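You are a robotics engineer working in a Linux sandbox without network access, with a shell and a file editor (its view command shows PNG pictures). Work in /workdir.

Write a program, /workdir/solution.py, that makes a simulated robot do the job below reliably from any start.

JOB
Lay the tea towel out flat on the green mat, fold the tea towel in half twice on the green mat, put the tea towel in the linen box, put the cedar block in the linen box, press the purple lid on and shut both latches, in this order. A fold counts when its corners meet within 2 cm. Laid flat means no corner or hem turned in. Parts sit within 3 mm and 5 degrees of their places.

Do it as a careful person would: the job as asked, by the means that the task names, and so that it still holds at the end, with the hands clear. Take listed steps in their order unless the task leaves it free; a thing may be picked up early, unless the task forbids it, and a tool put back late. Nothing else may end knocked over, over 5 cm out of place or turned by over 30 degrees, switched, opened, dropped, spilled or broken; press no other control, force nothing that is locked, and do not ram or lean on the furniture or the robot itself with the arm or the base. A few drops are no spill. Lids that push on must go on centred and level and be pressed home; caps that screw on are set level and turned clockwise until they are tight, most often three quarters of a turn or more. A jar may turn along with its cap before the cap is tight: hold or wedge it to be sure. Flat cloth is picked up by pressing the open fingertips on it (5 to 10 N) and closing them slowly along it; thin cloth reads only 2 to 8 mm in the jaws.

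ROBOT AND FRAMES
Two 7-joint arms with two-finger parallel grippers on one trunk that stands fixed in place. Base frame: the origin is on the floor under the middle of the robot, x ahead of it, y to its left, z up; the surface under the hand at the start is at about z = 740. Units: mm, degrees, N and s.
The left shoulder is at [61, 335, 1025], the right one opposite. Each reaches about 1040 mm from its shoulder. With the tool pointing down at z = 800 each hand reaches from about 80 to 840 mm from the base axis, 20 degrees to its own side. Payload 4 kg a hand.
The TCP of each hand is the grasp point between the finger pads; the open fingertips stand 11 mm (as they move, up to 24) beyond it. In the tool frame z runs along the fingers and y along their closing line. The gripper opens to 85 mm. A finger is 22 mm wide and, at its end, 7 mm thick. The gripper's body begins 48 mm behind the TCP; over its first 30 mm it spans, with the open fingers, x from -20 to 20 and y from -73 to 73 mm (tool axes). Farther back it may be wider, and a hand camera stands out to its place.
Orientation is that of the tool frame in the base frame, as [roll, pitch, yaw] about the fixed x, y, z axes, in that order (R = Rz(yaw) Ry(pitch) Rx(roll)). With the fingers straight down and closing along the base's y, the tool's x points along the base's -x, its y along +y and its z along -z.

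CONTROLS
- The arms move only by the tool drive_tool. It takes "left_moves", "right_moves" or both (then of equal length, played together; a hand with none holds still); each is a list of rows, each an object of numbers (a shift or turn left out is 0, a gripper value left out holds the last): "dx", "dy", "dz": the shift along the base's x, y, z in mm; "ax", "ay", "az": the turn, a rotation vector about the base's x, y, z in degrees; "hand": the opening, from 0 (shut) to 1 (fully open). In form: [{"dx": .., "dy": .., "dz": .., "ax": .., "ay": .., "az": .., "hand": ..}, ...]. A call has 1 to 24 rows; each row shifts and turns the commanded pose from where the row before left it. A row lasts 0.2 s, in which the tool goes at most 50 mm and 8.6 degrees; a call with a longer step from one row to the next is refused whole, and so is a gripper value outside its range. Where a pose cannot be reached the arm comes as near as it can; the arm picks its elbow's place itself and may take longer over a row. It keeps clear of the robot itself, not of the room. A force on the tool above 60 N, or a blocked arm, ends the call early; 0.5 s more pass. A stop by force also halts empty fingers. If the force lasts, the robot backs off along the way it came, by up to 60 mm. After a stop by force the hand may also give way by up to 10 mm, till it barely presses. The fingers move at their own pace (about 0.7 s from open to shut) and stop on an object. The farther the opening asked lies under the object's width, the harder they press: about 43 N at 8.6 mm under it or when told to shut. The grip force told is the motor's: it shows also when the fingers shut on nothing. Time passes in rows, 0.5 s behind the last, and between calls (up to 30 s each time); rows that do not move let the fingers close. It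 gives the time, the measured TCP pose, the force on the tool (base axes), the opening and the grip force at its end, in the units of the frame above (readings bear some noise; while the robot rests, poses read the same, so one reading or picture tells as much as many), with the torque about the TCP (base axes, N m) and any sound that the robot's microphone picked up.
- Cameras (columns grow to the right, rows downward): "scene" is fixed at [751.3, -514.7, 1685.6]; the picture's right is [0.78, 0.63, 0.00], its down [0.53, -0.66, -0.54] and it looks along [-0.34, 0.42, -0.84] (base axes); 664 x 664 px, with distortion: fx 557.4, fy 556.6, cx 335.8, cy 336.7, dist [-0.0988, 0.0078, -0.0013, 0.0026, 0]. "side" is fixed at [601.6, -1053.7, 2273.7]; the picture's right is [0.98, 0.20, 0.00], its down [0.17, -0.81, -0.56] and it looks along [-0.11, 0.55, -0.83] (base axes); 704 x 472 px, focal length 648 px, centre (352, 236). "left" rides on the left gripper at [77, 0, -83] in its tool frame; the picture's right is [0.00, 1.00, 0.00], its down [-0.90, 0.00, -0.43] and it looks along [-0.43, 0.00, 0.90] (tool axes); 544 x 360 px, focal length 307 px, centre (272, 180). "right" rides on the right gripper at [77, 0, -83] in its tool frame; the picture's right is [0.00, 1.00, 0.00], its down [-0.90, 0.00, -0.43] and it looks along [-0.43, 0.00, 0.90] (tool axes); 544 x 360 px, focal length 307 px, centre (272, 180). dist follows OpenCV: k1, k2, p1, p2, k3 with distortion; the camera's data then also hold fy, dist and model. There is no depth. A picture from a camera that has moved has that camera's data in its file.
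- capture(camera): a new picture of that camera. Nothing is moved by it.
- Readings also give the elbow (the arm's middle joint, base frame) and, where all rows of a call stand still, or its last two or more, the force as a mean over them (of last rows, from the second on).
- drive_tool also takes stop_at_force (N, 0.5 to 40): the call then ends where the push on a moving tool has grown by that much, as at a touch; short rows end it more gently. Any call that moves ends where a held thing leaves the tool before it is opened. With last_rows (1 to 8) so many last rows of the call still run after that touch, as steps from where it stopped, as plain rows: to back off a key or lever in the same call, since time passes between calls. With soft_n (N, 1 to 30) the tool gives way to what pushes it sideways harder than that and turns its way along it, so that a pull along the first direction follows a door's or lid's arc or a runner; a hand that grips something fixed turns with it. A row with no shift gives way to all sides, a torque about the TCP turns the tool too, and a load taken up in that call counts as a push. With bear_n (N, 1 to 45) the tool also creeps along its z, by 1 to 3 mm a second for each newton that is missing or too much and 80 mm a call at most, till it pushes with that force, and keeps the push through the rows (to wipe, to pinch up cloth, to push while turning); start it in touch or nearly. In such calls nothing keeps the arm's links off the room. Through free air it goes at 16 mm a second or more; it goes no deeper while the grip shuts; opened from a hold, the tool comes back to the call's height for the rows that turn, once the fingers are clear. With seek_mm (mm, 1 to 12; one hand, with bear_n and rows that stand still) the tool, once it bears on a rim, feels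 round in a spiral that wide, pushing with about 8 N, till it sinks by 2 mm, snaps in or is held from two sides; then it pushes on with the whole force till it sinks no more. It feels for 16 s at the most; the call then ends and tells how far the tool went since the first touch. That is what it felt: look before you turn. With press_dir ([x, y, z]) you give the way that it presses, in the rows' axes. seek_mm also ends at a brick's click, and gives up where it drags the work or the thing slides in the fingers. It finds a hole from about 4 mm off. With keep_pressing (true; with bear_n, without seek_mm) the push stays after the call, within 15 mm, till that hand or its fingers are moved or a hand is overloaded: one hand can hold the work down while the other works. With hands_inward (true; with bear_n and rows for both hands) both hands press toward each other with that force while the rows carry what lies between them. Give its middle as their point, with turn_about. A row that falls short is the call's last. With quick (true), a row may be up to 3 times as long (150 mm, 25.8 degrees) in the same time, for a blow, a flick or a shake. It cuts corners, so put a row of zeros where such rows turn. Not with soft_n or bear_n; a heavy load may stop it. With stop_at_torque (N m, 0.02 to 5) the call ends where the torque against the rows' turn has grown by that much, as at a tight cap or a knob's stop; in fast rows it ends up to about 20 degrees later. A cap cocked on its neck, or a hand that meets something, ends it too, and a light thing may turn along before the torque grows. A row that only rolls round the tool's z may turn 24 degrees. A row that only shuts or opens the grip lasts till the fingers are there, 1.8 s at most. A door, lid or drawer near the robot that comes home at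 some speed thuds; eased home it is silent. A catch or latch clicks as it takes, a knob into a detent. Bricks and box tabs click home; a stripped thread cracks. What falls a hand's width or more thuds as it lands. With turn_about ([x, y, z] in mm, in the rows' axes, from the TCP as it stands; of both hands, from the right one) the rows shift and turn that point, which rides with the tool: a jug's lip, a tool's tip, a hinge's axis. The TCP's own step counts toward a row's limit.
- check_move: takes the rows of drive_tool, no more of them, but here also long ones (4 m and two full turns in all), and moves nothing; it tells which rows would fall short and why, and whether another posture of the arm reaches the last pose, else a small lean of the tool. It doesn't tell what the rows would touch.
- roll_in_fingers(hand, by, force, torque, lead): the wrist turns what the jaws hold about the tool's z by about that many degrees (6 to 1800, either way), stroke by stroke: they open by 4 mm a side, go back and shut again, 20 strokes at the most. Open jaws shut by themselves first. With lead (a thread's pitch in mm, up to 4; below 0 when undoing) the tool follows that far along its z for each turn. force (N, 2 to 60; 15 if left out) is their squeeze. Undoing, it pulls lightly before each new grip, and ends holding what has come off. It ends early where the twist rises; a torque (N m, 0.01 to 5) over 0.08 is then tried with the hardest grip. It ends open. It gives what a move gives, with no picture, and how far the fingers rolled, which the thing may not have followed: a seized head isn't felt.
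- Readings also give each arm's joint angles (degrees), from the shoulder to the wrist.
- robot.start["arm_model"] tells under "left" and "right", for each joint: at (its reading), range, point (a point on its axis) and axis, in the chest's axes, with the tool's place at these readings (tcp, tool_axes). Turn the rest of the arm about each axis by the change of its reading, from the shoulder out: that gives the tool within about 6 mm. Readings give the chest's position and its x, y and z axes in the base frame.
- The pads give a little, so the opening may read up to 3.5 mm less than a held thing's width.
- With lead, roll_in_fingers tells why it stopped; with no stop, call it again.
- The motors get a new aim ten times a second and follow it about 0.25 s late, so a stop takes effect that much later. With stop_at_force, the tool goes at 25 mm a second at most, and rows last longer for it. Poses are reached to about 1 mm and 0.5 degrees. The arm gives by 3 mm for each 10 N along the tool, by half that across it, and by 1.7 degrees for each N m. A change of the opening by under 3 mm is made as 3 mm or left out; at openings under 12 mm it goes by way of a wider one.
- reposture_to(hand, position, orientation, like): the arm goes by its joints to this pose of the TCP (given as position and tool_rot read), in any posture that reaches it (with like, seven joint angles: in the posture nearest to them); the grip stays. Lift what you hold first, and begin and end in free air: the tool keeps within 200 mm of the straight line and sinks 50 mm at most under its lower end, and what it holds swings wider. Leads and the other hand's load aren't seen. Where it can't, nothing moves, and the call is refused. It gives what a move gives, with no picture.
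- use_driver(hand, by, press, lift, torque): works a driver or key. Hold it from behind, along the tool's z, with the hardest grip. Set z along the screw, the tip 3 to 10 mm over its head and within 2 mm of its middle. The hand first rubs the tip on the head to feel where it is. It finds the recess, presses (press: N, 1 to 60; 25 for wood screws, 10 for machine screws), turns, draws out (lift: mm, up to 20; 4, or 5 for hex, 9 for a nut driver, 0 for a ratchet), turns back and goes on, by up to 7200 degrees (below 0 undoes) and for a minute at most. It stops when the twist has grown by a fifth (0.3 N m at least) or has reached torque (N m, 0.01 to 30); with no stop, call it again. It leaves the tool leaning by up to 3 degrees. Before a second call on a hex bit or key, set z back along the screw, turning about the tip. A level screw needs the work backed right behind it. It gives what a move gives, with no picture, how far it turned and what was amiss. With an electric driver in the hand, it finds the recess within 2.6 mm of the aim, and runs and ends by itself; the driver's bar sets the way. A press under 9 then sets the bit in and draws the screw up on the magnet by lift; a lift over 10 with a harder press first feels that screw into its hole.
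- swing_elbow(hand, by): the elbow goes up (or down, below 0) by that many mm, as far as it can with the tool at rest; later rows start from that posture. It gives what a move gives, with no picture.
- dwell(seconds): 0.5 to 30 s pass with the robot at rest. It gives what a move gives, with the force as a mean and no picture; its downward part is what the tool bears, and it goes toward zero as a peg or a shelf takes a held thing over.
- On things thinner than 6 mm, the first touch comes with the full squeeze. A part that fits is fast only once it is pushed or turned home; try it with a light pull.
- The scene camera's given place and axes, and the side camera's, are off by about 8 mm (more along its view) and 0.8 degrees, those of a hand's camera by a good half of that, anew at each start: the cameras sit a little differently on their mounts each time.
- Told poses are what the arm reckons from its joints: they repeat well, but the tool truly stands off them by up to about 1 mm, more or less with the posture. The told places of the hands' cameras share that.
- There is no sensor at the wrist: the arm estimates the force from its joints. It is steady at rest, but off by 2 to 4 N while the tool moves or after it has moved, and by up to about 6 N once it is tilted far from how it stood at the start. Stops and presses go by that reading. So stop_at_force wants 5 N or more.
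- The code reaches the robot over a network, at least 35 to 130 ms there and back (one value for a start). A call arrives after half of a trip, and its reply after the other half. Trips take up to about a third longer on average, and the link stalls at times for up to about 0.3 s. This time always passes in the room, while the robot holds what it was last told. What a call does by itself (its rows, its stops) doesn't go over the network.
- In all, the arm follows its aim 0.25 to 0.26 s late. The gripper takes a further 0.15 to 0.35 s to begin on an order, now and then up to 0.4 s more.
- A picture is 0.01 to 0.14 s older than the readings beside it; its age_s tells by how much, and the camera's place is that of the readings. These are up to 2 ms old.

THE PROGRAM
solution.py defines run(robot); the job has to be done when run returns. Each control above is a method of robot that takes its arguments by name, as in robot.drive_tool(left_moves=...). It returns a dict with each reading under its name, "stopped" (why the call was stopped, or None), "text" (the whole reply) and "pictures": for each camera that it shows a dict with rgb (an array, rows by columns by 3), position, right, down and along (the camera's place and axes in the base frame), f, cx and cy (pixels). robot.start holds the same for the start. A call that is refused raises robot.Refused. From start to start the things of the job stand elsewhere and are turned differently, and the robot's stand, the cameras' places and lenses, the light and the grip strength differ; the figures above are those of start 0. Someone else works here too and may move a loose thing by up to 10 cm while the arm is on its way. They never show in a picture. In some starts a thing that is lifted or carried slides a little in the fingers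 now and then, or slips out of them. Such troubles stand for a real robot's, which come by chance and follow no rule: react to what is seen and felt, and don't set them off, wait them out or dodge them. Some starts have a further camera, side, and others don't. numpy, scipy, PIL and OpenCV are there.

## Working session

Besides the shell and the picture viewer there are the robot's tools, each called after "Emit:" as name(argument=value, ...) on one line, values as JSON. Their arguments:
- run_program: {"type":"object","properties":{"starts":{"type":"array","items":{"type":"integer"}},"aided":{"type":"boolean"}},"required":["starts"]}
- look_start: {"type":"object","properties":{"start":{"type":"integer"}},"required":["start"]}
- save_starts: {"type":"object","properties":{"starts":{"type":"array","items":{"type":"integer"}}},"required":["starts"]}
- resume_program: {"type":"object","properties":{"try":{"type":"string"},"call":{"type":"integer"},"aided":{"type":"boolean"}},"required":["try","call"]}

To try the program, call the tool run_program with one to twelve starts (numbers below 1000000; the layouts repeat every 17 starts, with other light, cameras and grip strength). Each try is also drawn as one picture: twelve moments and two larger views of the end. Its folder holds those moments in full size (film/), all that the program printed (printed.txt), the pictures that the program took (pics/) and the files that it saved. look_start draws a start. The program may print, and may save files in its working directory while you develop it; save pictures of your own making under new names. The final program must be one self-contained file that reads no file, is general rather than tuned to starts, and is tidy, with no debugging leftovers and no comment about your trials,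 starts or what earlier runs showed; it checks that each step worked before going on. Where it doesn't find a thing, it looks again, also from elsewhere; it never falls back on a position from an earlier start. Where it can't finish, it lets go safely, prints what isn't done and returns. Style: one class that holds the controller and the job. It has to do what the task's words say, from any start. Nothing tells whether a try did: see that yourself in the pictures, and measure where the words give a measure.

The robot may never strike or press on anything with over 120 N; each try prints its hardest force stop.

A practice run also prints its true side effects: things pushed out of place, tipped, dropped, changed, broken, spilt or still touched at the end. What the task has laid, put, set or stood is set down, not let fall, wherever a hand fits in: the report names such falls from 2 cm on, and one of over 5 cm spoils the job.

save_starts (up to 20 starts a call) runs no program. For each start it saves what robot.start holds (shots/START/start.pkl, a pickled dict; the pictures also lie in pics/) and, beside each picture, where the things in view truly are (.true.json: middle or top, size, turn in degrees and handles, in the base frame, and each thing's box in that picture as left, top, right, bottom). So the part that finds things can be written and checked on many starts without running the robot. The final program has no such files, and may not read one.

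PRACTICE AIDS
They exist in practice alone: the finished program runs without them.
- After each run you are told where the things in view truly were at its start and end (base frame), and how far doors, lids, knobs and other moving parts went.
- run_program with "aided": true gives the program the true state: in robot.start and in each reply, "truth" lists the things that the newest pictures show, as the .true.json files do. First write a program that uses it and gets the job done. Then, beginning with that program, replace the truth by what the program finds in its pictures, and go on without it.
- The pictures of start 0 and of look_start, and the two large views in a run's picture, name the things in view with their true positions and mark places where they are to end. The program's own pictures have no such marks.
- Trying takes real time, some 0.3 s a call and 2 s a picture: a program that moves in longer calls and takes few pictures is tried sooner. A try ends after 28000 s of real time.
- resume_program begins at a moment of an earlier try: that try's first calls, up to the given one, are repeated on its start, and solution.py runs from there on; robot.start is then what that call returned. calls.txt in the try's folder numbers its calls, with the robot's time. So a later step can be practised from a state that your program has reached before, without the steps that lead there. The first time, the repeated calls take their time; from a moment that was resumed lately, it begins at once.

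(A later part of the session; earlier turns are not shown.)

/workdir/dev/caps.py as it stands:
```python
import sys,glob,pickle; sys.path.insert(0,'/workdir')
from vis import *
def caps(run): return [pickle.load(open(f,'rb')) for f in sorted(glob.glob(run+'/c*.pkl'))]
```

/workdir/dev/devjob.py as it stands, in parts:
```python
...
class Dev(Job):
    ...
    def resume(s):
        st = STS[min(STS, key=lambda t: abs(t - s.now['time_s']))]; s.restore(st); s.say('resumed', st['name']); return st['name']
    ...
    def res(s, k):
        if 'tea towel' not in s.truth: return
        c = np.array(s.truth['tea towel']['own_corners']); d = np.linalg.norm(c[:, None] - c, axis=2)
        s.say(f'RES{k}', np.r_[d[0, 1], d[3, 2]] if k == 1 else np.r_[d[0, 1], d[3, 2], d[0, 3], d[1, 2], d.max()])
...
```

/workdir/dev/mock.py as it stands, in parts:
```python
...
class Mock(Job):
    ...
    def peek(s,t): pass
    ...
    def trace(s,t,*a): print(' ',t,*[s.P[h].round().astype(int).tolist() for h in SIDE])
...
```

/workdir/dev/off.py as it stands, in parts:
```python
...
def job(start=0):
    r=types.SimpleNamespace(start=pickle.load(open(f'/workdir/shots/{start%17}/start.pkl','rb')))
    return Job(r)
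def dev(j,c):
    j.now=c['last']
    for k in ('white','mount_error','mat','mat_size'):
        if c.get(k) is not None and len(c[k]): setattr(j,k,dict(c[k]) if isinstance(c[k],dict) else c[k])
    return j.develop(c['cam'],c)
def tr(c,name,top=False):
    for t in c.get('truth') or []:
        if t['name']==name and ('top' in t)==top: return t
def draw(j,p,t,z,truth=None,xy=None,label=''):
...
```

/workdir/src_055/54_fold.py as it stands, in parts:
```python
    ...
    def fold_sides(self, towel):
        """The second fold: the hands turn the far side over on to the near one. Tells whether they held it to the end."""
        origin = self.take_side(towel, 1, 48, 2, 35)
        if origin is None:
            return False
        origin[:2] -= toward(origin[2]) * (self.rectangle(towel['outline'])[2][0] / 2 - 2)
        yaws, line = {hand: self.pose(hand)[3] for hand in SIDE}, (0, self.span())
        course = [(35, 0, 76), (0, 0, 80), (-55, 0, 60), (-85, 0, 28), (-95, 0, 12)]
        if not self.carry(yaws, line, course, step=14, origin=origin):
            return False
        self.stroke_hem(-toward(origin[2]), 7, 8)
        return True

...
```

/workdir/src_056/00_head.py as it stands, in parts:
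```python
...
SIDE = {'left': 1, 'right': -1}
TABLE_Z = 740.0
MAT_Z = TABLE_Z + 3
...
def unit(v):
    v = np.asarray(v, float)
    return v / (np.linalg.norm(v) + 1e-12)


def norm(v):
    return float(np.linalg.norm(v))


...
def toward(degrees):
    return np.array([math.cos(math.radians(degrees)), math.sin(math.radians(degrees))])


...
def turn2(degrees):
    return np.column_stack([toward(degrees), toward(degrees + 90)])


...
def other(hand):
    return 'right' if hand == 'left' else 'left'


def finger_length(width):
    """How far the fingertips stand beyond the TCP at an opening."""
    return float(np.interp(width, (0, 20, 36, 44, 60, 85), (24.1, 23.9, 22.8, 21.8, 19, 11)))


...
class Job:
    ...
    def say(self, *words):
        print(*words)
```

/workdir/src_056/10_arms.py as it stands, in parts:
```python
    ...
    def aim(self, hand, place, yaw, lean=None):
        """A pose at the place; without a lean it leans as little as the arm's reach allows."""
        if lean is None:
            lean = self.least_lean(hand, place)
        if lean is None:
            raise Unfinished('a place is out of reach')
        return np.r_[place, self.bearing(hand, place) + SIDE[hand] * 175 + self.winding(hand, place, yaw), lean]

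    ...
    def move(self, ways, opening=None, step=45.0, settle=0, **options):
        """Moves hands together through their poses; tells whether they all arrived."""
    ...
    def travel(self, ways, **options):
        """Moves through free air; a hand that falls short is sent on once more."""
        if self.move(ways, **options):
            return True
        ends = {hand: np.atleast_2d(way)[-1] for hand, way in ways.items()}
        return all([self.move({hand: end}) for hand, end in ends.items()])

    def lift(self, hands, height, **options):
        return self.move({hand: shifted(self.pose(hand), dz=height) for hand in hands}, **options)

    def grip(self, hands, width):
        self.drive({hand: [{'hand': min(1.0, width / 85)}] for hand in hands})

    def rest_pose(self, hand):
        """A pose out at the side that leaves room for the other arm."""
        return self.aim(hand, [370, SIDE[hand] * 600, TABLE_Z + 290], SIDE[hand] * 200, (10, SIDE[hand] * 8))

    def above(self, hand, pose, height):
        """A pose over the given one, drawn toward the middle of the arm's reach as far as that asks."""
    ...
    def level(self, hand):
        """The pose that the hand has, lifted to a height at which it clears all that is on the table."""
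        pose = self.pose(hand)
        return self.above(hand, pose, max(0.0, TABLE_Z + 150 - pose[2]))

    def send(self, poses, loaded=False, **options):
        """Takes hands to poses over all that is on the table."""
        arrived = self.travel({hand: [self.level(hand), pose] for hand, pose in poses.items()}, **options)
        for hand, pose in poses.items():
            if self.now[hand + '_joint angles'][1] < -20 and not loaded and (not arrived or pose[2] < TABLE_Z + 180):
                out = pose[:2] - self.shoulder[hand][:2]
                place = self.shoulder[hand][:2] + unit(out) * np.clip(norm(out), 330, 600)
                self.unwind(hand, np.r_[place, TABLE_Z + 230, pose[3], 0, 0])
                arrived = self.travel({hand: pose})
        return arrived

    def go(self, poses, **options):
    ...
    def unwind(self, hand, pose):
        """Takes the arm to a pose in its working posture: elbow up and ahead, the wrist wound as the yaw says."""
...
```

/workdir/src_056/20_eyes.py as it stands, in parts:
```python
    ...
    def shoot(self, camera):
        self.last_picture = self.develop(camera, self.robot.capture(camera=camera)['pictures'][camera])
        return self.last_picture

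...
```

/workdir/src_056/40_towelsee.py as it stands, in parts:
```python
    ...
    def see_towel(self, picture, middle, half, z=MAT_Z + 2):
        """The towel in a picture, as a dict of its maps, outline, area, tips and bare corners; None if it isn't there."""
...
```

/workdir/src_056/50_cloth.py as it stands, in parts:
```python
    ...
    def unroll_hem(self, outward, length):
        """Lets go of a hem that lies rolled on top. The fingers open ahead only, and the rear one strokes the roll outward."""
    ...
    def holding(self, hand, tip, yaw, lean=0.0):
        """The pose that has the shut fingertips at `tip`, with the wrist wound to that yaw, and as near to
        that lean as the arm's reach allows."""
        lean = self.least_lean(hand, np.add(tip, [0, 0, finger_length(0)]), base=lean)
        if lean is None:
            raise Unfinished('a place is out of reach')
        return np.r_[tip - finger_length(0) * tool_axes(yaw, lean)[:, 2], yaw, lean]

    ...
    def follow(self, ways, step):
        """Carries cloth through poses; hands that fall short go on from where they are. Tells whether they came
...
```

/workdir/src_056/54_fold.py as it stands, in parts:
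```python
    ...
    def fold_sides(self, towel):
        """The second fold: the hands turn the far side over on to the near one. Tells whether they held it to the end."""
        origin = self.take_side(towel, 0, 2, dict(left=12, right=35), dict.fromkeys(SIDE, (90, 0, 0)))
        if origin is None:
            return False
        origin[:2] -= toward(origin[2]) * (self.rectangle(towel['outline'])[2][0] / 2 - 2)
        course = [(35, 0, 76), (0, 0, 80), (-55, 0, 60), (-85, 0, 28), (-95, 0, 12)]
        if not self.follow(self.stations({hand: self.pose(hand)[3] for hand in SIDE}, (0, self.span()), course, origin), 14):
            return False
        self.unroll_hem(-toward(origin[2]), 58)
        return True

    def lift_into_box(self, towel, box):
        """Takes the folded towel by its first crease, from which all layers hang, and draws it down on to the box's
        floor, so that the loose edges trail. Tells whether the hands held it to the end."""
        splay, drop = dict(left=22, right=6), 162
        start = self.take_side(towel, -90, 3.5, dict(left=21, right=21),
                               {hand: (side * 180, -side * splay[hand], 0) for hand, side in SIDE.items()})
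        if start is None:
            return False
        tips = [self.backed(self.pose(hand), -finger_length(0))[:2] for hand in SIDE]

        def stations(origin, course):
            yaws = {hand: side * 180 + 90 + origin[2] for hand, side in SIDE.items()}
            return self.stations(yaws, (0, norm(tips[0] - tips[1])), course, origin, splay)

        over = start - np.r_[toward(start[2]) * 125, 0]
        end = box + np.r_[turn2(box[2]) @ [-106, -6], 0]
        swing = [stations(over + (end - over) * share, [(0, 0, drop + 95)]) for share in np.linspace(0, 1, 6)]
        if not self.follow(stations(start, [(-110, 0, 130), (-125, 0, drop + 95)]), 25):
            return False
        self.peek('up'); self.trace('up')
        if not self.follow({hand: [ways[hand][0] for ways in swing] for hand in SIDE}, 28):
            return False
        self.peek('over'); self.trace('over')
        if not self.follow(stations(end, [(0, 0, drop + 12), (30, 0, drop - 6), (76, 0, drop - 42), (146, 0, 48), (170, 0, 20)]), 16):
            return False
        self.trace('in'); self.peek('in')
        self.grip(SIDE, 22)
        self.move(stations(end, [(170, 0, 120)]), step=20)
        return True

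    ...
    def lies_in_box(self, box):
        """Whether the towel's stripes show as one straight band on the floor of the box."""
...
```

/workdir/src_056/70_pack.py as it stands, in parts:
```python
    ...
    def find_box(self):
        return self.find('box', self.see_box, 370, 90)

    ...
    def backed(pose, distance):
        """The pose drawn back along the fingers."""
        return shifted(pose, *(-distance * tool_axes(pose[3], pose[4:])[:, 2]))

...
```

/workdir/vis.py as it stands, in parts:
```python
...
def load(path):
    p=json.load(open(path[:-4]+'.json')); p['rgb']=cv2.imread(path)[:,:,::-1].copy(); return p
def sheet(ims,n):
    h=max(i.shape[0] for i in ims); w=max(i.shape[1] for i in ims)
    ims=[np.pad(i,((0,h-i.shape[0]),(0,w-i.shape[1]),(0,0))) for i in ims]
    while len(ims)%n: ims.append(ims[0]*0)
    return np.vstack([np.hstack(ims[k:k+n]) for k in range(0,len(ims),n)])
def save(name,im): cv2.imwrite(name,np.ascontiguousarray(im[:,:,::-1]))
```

```bash
cd /workdir && python3 - <<'E'
import glob,pickle,collections
for s in (1,6,16,15,68,13):
    out=[]
    for f in sorted(glob.glob(f'runs/056_start{s}/c*.pkl'))[7:36]:
        c=pickle.load(open(f,'rb')); L=c['last']
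        out.append(f"{c['tag'][:7]}:{L['left_joint angles'][1]:.0f}/{L['right_joint angles'][1]:.0f}")
    print(s,' '.join(out))
c=pickle.load(open('shots/0/start.pkl','rb')); print(c['arm_model']['right']['range'])
import json
for t in json.load(open(glob.glob('shots/0/pics/*side.true.json')[0])):
    print({k:v for k,v in t.items() if k in('name','centre','top','size')})
E
grep -c unwind runs/056_start*/log.txt | tr '\n' ' '
```

```text
1 calibra:23/-40 look_at:34/-15 corners:64/-15 look_be:25/-21 diagona:-12/-4 look_be:50/29 corners:50/43 sprung:52/56 look_at:4/11 corners:26/23 corners:26/23 sprung:53/51 look_at:4/10 look_cl:48/30 look_cl:48/30 drape1:34/45 look_at:3/8 look_cl:47/52 look_cl:47/52 layer_l:47/52 layer_l:47/52 sprung:34/40 look_at:4/-42 look_at:7/-73 look_cl:56/-47 look_cl:56/-47 layer_l:59/-70 layer_l:59/-72 look_at:2/-60
6 calibra:21/19 look_at:36/11 corners:71/11 look_be:20/-38 diagona:-17/-12 look_be:47/7 corners:47/35 sprung:50/47 look_at:11/8 corners:28/16 corners:28/16 sprung:53/44 look_at:11/9 look_at:8/-22 look_cl:46/23 look_cl:46/23 drape1:29/37 look_at:8/-18 look_cl:44/38 look_cl:44/38 layer_l:45/39 layer_l:45/39 sprung:34/30 look_at:8/-33 look_at:13/-69 look_cl:60/-16 look_cl:60/-16 look_at:13/-59 look_at:-59/-75
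16 calibra:24/-42 look_at:37/-15 corners:63/-16 look_be:24/-22 diagona:-11/-3 look_be:50/29 corners:50/42 sprung:52/56 look_at:4/11 corners:26/22 corners:26/22 sprung:53/50 look_at:4/10 look_cl:50/31 look_cl:50/31 drape1:36/45 look_at:3/10 look_cl:48/56 look_cl:48/56 layer_l:48/57 layer_l:48/57 sprung:35/46 look_at:4/-7 look_at:7/-40 look_cl:55/18 look_cl:55/18 layer_l:56/27 layer_l:56/27 up:38/18
15 calibra:20/-48 look_at:45/-18 corners:73/-18 corners:71/-18 look_be:26/-81 look_at:11/-33 corners:45/-33 look_be:36/-80 look_at:12/-16 corners:54/-16 look_be:58/-13 diagona:44/-12 look_be:75/23 corners:75/36 sprung:67/51 look_at:11/12 corners:7/24 look_be:17/16 diagona:-18/-18 look_be:7/45 corners:28/45 sprung:46/49 look_at:7/10 corners:20/16 corners:20/16 sprung:47/45 look_at:7/10
68 calibra:-48/-18 look_at:-18/-30 corners:65/-16 look_be:13/-13 diagona:-12/-12 look_be:42/22 corners:42/36 sprung:47/50 look_at:7/12 corners:15/17 corners:15/17 sprung:45/46 look_at:12/13 look_at:7/12 corners:11/10 corners:11/10 sprung:45/47 look_at:8/15 corners:11/11 corners:11/11 sprung:46/47 look_at:32/17 look_at:7/16 look_cl:45/22 look_cl:45/22 drape1:28/35 look_at:7/8 look_cl:41/44 look_cl:41/44
13 calibra:21/-48 look_at:35/-18 corners:63/-18 look_be:22/-81 diagona:-18/-12 look_be:48/16 look_at:11/-7 corners:31/-7 look_be:22/11 diagona:-19/-14 look_be:47/6 corners:47/26 sprung:51/45 look_at:11/7 corners:7/18 look_be:18/12 diagona:-18/-13 look_at:7/7 corners:-32/24 look_be:16/11 diagona:-8/-8 look_be:0/42 corners:31/42 sprung:46/44 look_at:8/6
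[[-175.0, 175.0], [-126.0, 126.0], [-175.0, 175.0], [2.0, 145.0], [-175.0, 175.0], [-117.0, 117.0], [-175.0, 175.0]]
runs/056_start1/log.txt:2 runs/056_start10/log.txt:2 runs/056_start11/log.txt:1 runs/056_start13/log.txt:2 runs/056_start15/log.txt:2 runs/056_start16/log.txt:3 runs/056_start3/log.txt:1 runs/056_start4/log.txt:2 runs/056_start56/log.txt:3 runs/056_start6/log.txt:4 runs/056_start68/log.txt:3 runs/056_start82/log.txt:1 Traceback (most recent call last):
  File "<stdin>", line 11, in <module>
AttributeError: 'str' object has no attribute 'items'
```

View /workdir/start0/pics/000_side.png

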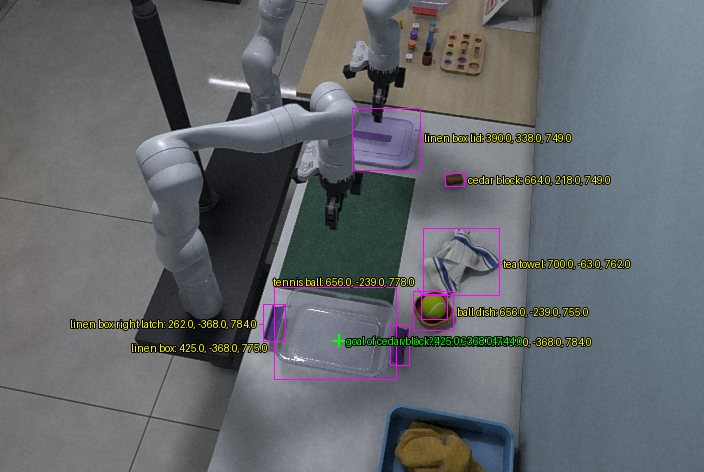

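```bash
cd /workdir && python3 - <<'E'
import re
def sub(f,a,b):
    s=open(f).read(); assert s.count(a)==1,(f,a,s.count(a)); open(f,'w').write(s.replace(a,b))
sub('src/10_arms.py','''        return self.aim(hand, [370, SIDE[hand] * 600, TABLE_Z + 290], SIDE[hand] * 200, (10, SIDE[hand] * 8))''',
'''        return self.aim(hand, [430, SIDE[hand] * 600, TABLE_Z + 250], SIDE[hand] * 200)''')
sub('src/10_arms.py','''        arrived = self.travel({hand: [self.level(hand), pose] for hand, pose in poses.items()}, **options)
        for hand, pose in poses.items():
            if self.now[hand + '_joint angles'][1] < -20 and not loaded and (not arrived or pose[2] < TABLE_Z + 180):
                out = pose[:2] - self.shoulder[hand][:2]
                place = self.shoulder[hand][:2] + unit(out) * np.clip(norm(out), 330, 600)
                self.unwind(hand, np.r_[place, TABLE_Z + 230, pose[3], 0, 0])
                arrived = self.travel({hand: pose})
        return arrived
''','''        for _ in range(2):
            for hand, pose in poses.items():
                if self.leans_back(hand) and not loaded:
                    self.unwind(hand, self.aim(hand, [450, SIDE[hand] * 335, TABLE_Z + 230], pose[3]))
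            arrived = self.travel({hand: [self.level(hand), pose] for hand, pose in poses.items()}, **options)
            poses = {hand: pose for hand, pose in poses.items() if self.leans_back(hand) and (not arrived or pose[2] < TABLE_Z + 180)}
            if loaded or not poses:
                break
        return arrived

    def leans_back(self, hand):
        """Whether the upper arm has swung behind the shoulder, from where the hand cannot get down to the table."""
        return self.now[hand + '_joint angles'][1] < -25
''')
sub('src/54_fold.py','''        self.unroll_hem(-toward(origin[2]), 58)
        return True
''','''        self.iron_hem(-toward(origin[2]))
        return True

    def iron_hem(self, outward):
        """Lets go of a hem of two layers that has been turned over, so that it springs open, and strokes it flat."""
        tips = {hand: self.fingertips(hand) for hand in SIDE}
        self.grip(SIDE, 72)
        self.lift(SIDE, 45, step=20)
        self.peek('sprung')
        ways = {hand: [self.holding(hand, np.r_[tip + outward * on, MAT_Z + z], self.pose(hand)[3])
                       for on, z in ((-8, 47), (-8, 8), (20, 8), (48, 7))] for hand, tip in tips.items()}
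        self.move({hand: way[0] for hand, way in ways.items()}, opening=0, settle=3)
        self.move({hand: way[1:] for hand, way in ways.items()}, step=9)
        self.move({hand: self.above(hand, self.pose(hand), 110) for hand in SIDE}, step=30)

    def fingertips(self, hand):
        """The x and y of the shut fingertips."""
        return self.backed(self.pose(hand), -finger_length(0))[:2]
''')
sub('src/54_fold.py','''        tips = [self.backed(self.pose(hand), -finger_length(0))[:2] for hand in SIDE]
''','''        line = (0, norm(self.fingertips('left') - self.fingertips('right')))
''')
sub('src/54_fold.py','''(0, norm(tips[0] - tips[1])), course''','''line, course''')
sub('src/54_fold.py','''        end = box + np.r_[turn2(box[2]) @ [-106, -6], 0]''','''        end = box + np.r_[turn2(box[2]) @ [-165, 4], 0]''')
sub('src/54_fold.py','''        if not self.follow(stations(end, [(0, 0, drop + 12), (30, 0, drop - 6), (76, 0, drop - 42), (146, 0, 48), (170, 0, 20)]), 16):
            return False
        self.trace('in'); self.peek('in')
        self.grip(SIDE, 22)
        self.move(stations(end, [(170, 0, 120)]), step=20)''','''        for k, course in enumerate(([(0, 0, 205), (55, 0, 188)], [(105, 0, 158), (145, 0, 105)], [(175, 0, 60), (200, 0, 30), (238, 0, 20)])):
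            if not self.follow(stations(end, course), 16):
                return False
            self.trace('in'); self.peek('in')
        self.grip(SIDE, 22)
        self.move(stations(end, [(238, 0, 120)]), step=20)''')
E
cat > dev/e58.py <<'E'
def run(robot):
    s = Dev(robot); s.resume()
    try:
        t = s.see_towel(s.shoot('left'), s.mat[:2], (230, 290))
        s.places['box'] = s.mat + [35, -348, 0]
        box = s.find_box()
        s.say('IN', s.lift_into_box(t, box))
        s.lies_in_box(s.find_box()); s.res(3); s.say(box, s.places['box'])
    except Exception:
        import traceback; s.say(traceback.format_exc()[-600:])
E
./mk.sh e58
```

```text
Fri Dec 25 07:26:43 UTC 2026
```

Emit:
resume_program(try="056_start16", call=125, aided=true)

```text
start 16: the program ran to its end; ended at 318 s after 31 calls; force stops 0; side effects: none; picture: runs/058_start16/film.png
truly, at the start (base frame, mm): tea towel middle [701.0, 41.0, 760.0], its own corners [[709.0, 160.0, 741.0], [646.0, 36.0, 741.0], [686.0, -75.0, 741.0], [786.0, 116.0, 741.0]], 26% lying open; green mat top [440.0, 30.0, 743.0], turned -90.0 degrees; linen box top [475.0, -318.0, 744.0], turned 180.0 degrees; cedar block middle [792.0, 166.0, 749.0], turned -175.0 degrees; linen box lid middle [440.0, 388.0, 749.0], turned 180.0 degrees; linen box middle [475.0, -318.0, 775.0], turned 180.0 degrees; linen box left latch middle [638.0, -318.0, 784.0], turned to 118.0 degrees (shut 0.0, open 120.0); tennis ball middle [690.0, -233.0, 778.0], turned 100.0 degrees; ball dish middle [690.0, -233.0, 755.0], turned -80.0 degrees; linen box right latch middle [312.0, -318.0, 784.0], turned to 118.0 degrees (shut 0.0, open 120.0); pawn middle [445.0, 777.0, 760.0], turned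 -83.0 degrees; die middle [502.0, 777.0, 751.0], turned -85.0 degrees; pawn middle [445.0, 833.0, 760.0], turned -97.0 degrees; counter tub middle [502.0, 833.0, 757.0], turned -92.0 degrees; dice shaker middle [565.0, 777.0, 760.0], turned -87.0 degrees
truly, at the end (base frame, mm): tea towel middle [484.0, -327.0, 747.0], its own corners [[406.0, -404.0, 768.0], [393.0, -389.0, 744.0], [403.0, -392.0, 763.0], [405.0, -401.0, 770.0]], 28% lying open; green mat top [440.0, 30.0, 743.0], turned -90.0 degrees; linen box top [476.0, -317.0, 744.0], turned 180.0 degrees; cedar block middle [792.0, 166.0, 749.0], turned -175.0 degrees; linen box lid middle [440.0, 388.0, 749.0], turned 180.0 degrees; linen box middle [476.0, -317.0, 775.0], turned 180.0 degrees; linen box left latch middle [640.0, -318.0, 784.0], turned to 118.3 degrees (shut 0.0, open 120.0); linen box right latch middle [313.0, -317.0, 784.0], turned to 118.3 degrees (shut 0.0, open 120.0); pawn middle [445.0, 777.0, 760.0], turned -83.0 degrees; die middle [502.0, 777.0, 751.0], turned -85.0 degrees; dice shaker middle [565.0, 777.0, 760.0], turned -87.0 degrees; pawn middle [445.0, 833.0, 760.0], turned -97.0 degrees; tennis ball middle [690.0, -233.0, 778.0], turned 100.0 degrees; counter tub middle [502.0, 833.0, 757.0], turned -92.0 degrees; ball dish middle [690.0, -233.0, 755.0], turned -80.0 degrees; card pack middle [562.0, 865.0, 761.0], turned -94.0 degrees
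truly, parts that move: linen box left latch turns from 0 (shut) to 120 (open) degrees: 118 at the start, 118 to 118.3 on the way, 118.3 at the end; linen box right latch turns from 0 (shut) to 120 (open) degrees: 118 at the start, 118 to 118.3 on the way, 118.3 at the end
```

```bash
cd /workdir; cut -c1-230 runs/058_start16/log.txt; python3 dev/t_caps.py 058 480 3 16:7,8,9,10,11,13
```

```text
[263s 0r] resumed 056_start16:30
[263s 1r] cap 1 left run [[303,111,746],[305,110,744],[313,110,761],[305,113,759]] 0.3 761.0
[269s 9r] cap 2 right look_at [[303,111,746],[305,110,744],[313,110,761],[305,113,759]] 0.3 761.0
[270s 11r] unwind right [113.2, -37.2, 118.5, 89.0, 7.0, 75.7, 97.7] [0.02930730154276064, 25, 0, 100, 0, 70, np.float64(-0.8035229997849456)]
[276s 20r] unwound [-7.4, 16.1, -8.4, 102.6, 2.9, 61.4, -2.6]
[282s 29r] cap 3 left look_close [[303,111,746],[305,110,744],[313,110,761],[305,113,759]] 0.3 761.0
[282s 29r] side left [418.7, -88.6] [416.2, -88.6]
[282s 30r] cap 4 right look_close [[303,111,746],[305,110,744],[313,110,761],[305,113,759]] 0.3 761.0
[282s 31r] side right [321.7, -87.3] [319.2, -86.3]
[290s 62r] swept L [426,-56,772,179,-22,10] z=772.0 F=[-1.0,-4.3,8.6] w=4.1 g=13 j=[45,63,8,56,-14,84,-34] R [318,-48,770,-181,6,10] z=770.4 F=[-1.5,-2.5,12.0] w=6.4 g=22 j=[40,34,-7,129,19,5,-65] 
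[292s 79r] cap 5 left layer_left [[302,111,746],[305,110,744],[307,105,760],[302,112,759]] 0.2 831.0
[292s 79r] covered left 0.0 100.0
[292s 81r] cap 6 right layer_left [[302,111,746],[305,110,744],[307,105,760],[302,112,759]] 0.2 831.0
[292s 81r] covered right 0.0 100.0
[295s 97r] cap 7 scene up [[278,38,840],[309,35,824],[296,61,847],[284,62,841]] 0.1 1031.0
[295s 97r] up L [426,38,1022,179,-22,0] z=1022.3 F=[-0.7,-1.2,-1.8] w=3.5 g=12 j=[34,37,7,62,-14,100,-27] R [317,38,1024,-181,6,0] z=1024.4 F=[2.3,1.1,-1.9] w=4.1 g=36 j=[47,19,-14,88,10,70,-65] 
[299s 129r] cap 8 scene over [[310,-410,840],[317,-373,823],[289,-386,845],[285,-399,841]] 0.1 1029.0
[299s 129r] over L [310,-258,1022,270,0,-22] z=1021.9 F=[-0.7,-0.8,-0.9] w=3.2 g=11 j=[76,33,25,70,-30,61,-135] R [311,-367,1024,-90,0,6] z=1023.6 F=[-2.6,-0.9,-0.7] w=4.1 g=36 j=[40,-8,49,116,1,70,97] 
[302s 145r] in L [365,-258,953,270,0,-22] z=953.3 F=[0.5,-0.5,-0.7] w=3.2 g=11 j=[69,40,23,71,-33,55,-128] R [366,-367,956,-90,0,6] z=956.2 F=[-0.8,-0.3,0.2] w=4.1 g=36 j=[34,9,55,118,-16,59,119] 
[302s 147r] cap 9 scene in [[320,-406,782],[305,-372,780],[289,-386,799],[296,-398,793]] 0.1 962.0
[305s 165r] in L [456,-258,870,270,0,-22] z=870.3 F=[0.7,-0.5,-1.3] w=3.2 g=10 j=[58,52,19,63,-37,54,-119] R [456,-366,871,-90,0,6] z=871.1 F=[-0.7,0.5,1.4] w=4.1 g=36 j=[22,30,45,111,-34,53,132] 
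[305s 166r] cap 10 scene in [[321,-411,797],[313,-377,787],[311,-391,806],[313,-408,806]] 0.2 878.0
[308s 187r] in L [548,-257,786,270,0,-22] z=785.7 F=[0.4,-0.6,-0.1] w=3.2 g=11 j=[49,67,18,45,-38,58,-116] R [549,-367,787,-90,0,6] z=786.9 F=[-1.4,1.3,-0.5] w=4.1 g=36 j=[15,48,38,96,-43,53,133] 
[308s 189r] cap 11 scene in [[405,-405,768],[392,-390,744],[403,-393,763],[404,-402,770]] 0.2 793.0
[310s 203r] IN True
[316s 213r] cap 12 right look_at [[406,-404,768],[393,-389,744],[403,-392,763],[405,-401,770]] 0.3 770.0
[318s 216r] cap 13 right look_at [[406,-404,768],[393,-389,744],[403,-392,763],[405,-401,770]] 0.3 770.0
[318s 216r] CHECK stripes 3378 3378 [146.6, 40.6]
[318s 216r] RES3 [31.1, 11.6, 3.7, 21.7, 31.1]
[318s 216r] [476.0, -319.1, 0.2] [476.5, -318.0, -0.1]
```

View /workdir/v/a.png

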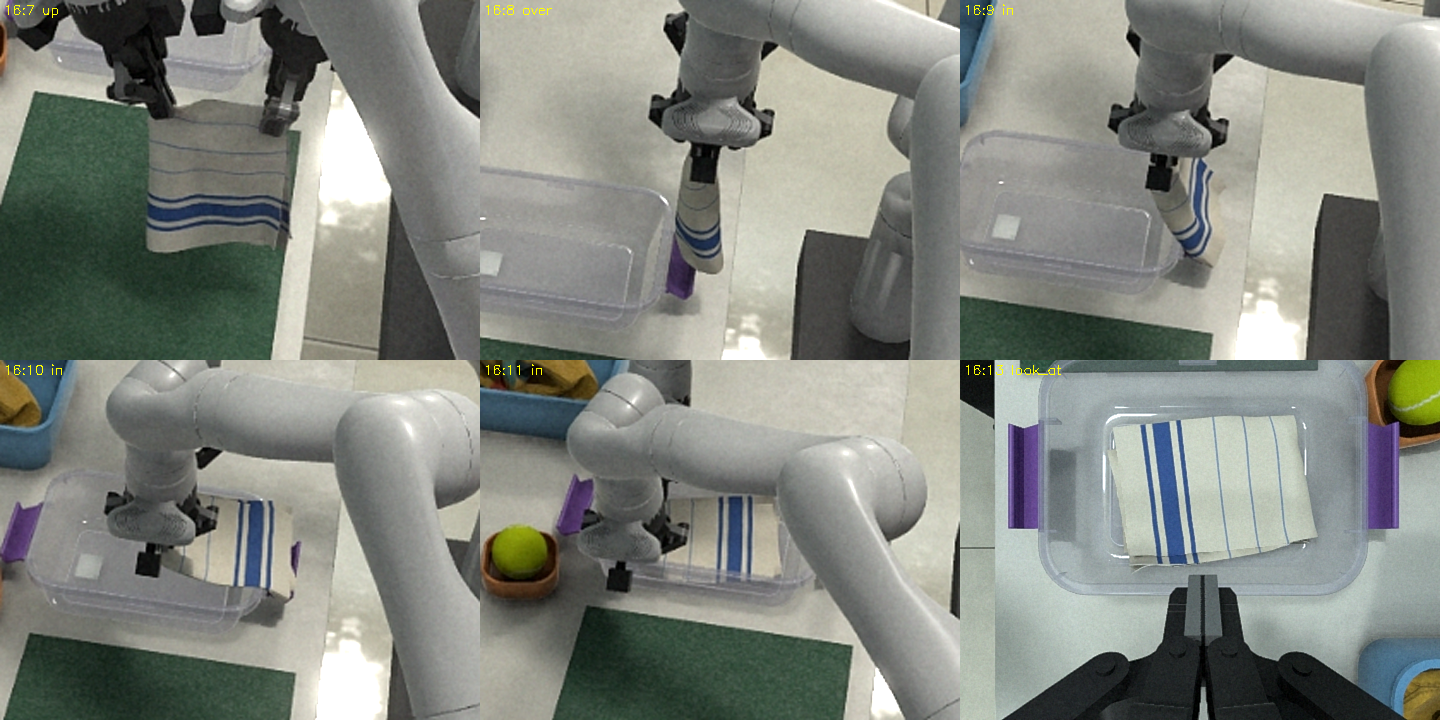

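```bash
cd /workdir
python3 - <<'E'
import re,subprocess
a=[]
for s in (11,15,4,13,3):
    t=open(f'/workdir/runs/056_start{s}/log.txt').read()
    caps=re.findall(r'cap (\d+) left look_at_mat',t)
    if s==3: caps=caps[-3:]
    a.append(f"{s}:"+','.join(caps[:7]))
print(a); subprocess.run(['python3','dev/t_caps.py','056','250','6',*a],cwd='/workdir')
E
```

```text
['11:16,20,24,28,32,36,40', '15:13,16,23,30,34', '4:14,18,23,30,34,35', '13:14,21,25,32', '3:34,43,48']
```

View /workdir/v/a.png

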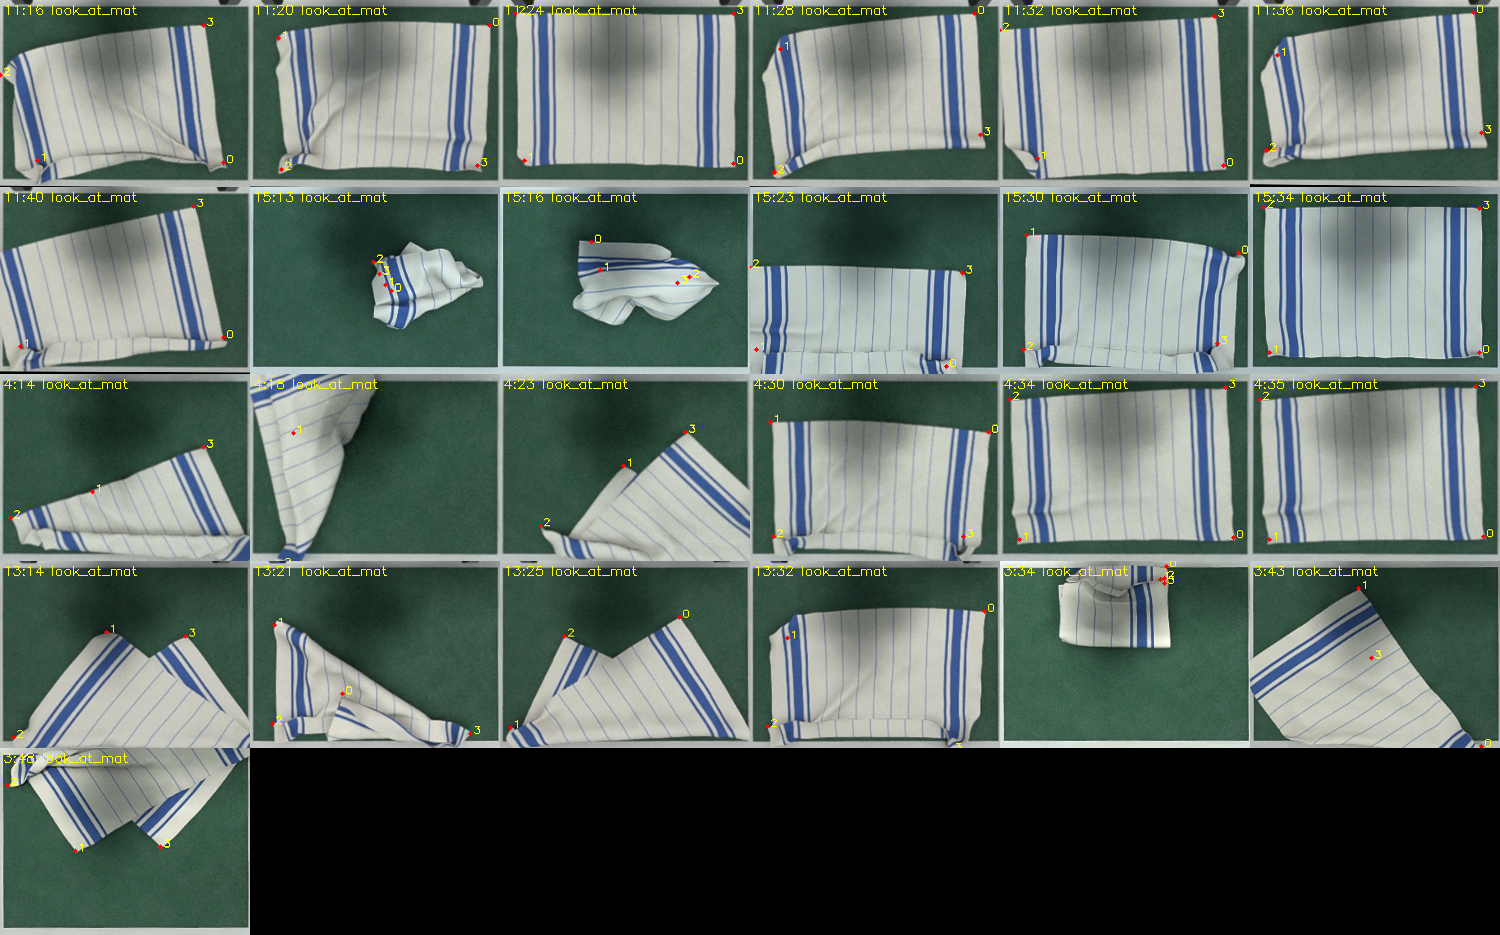

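```bash
cd /workdir && python3 - <<'E'
import sys,re; sys.path.insert(0,'/workdir/dev')
from off import *
ims=[]
for r in sorted(glob.glob('runs/05[56]_start*')):
    t=open(r+'/log.txt').read().split('\n')
    for k,l in enumerate(t):
        if '] ends' in l and l.endswith('[]'):
            i=int(re.search(r'cap (\d+)',t[k-1]).group(1)); c=pickle.load(open(f'{r}/c{i:03d}.pkl','rb')); j=job(0); p=dev(j,c)
            e=np.array(eval(re.search(r'ends (\[.*?\])',l).group(1)))[:2]; T=tr(c,'tea towel')
            tw=j.see_towel(p,e,(170,230)); h=j.pose(other(c['cam']))[:2]
            print(r,i,c['cam'],'exp',e,'hand',h.round(),T['own_corners'],[(x['place'].round().tolist(),round(norm(x['place']-h)),'long' in x) for x in tw['corners']+tw['tips']])
            ims.append(draw(j,p,tw,745,T,label=r[5:]))
ims+=[ims[0]*0]*(-len(ims)%3)
save('v/a.png',sheet(ims,3))
E
```

```text
runs/055_start59 13 right exp [430.  -81.3] hand [574. 199.] [[571.0, 221.0, 767.0], [479.0, -97.0, 764.0], [601.0, -203.0, 744.0], [398.0, 97.0, 752.0]] [([396.0, 98.0], 205, True), ([398.0, 100.0], 202, False)]
runs/055_start61 13 right exp [ 379.8 -128.2] hand [525. 152.] [[506.0, 166.0, 783.0], [432.0, -151.0, 757.0], [538.0, -171.0, 763.0], [380.0, 8.0, 775.0]] [([383.0, 35.0], 184, True), ([387.0, 34.0], 182, False)]
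runs/055_start69 13 right exp [429.9 -36.6] hand [574. 244.] [[561.0, 254.0, 771.0], [513.0, -84.0, 755.0], [544.0, -180.0, 749.0], [414.0, 187.0, 749.0]] [([414.0, 188.0], 169, True)]
runs/056_start13 13 right exp [379.5 -77.6] hand [524. 202.] [[516.0, 220.0, 757.0], [349.0, -53.0, 765.0], [544.0, -221.0, 752.0], [357.0, 91.0, 751.0]] [([354.0, 93.0], 202, True), ([357.0, 92.0], 200, False)]
runs/056_start3 47 left exp [400.7  66.8] hand [ 257. -213.] [[230.0, 216.0, 753.0], [409.0, -108.0, 750.0], [274.0, -243.0, 779.0], [401.0, 46.0, 744.0]] [([410.0, -111.0], 184, True), ([403.0, 47.0], 298, True), ([409.0, -109.0], 185, False), ([400.0, 47.0], 297, False)]
runs/056_start4 13 right exp [379.9 -24.3] hand [526. 255.] [[518.0, 271.0, 754.0], [435.0, -27.0, 747.0], [483.0, -176.0, 745.0], [353.0, 174.0, 753.0]] [([481.0, -174.0], 432, True), ([352.0, 175.0], 191, True), ([481.0, -174.0], 432, False), ([354.0, 177.0], 189, False)]
runs/056_start4 22 right exp [379.9 -24.3] hand [525. 256.] [[489.0, 323.0, 753.0], [388.0, 29.0, 749.0], [497.0, -123.0, 744.0], [326.0, 142.0, 754.0]] [([325.0, 144.0], 229, True), ([327.0, 145.0], 227, False), ([388.0, 30.0], 264, False)]
runs/056_start6 49 right exp [ 380.5 -127.3] hand [524. 154.] [[400.0, -59.0, 744.0], [433.0, -59.0, 744.0], [530.0, 153.0, 757.0], [538.0, 147.0, 761.0]] [([399.0, -57.0], 245, True), ([401.0, -57.0], 244, False), ([415.0, 71.0], 137, False)]
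```

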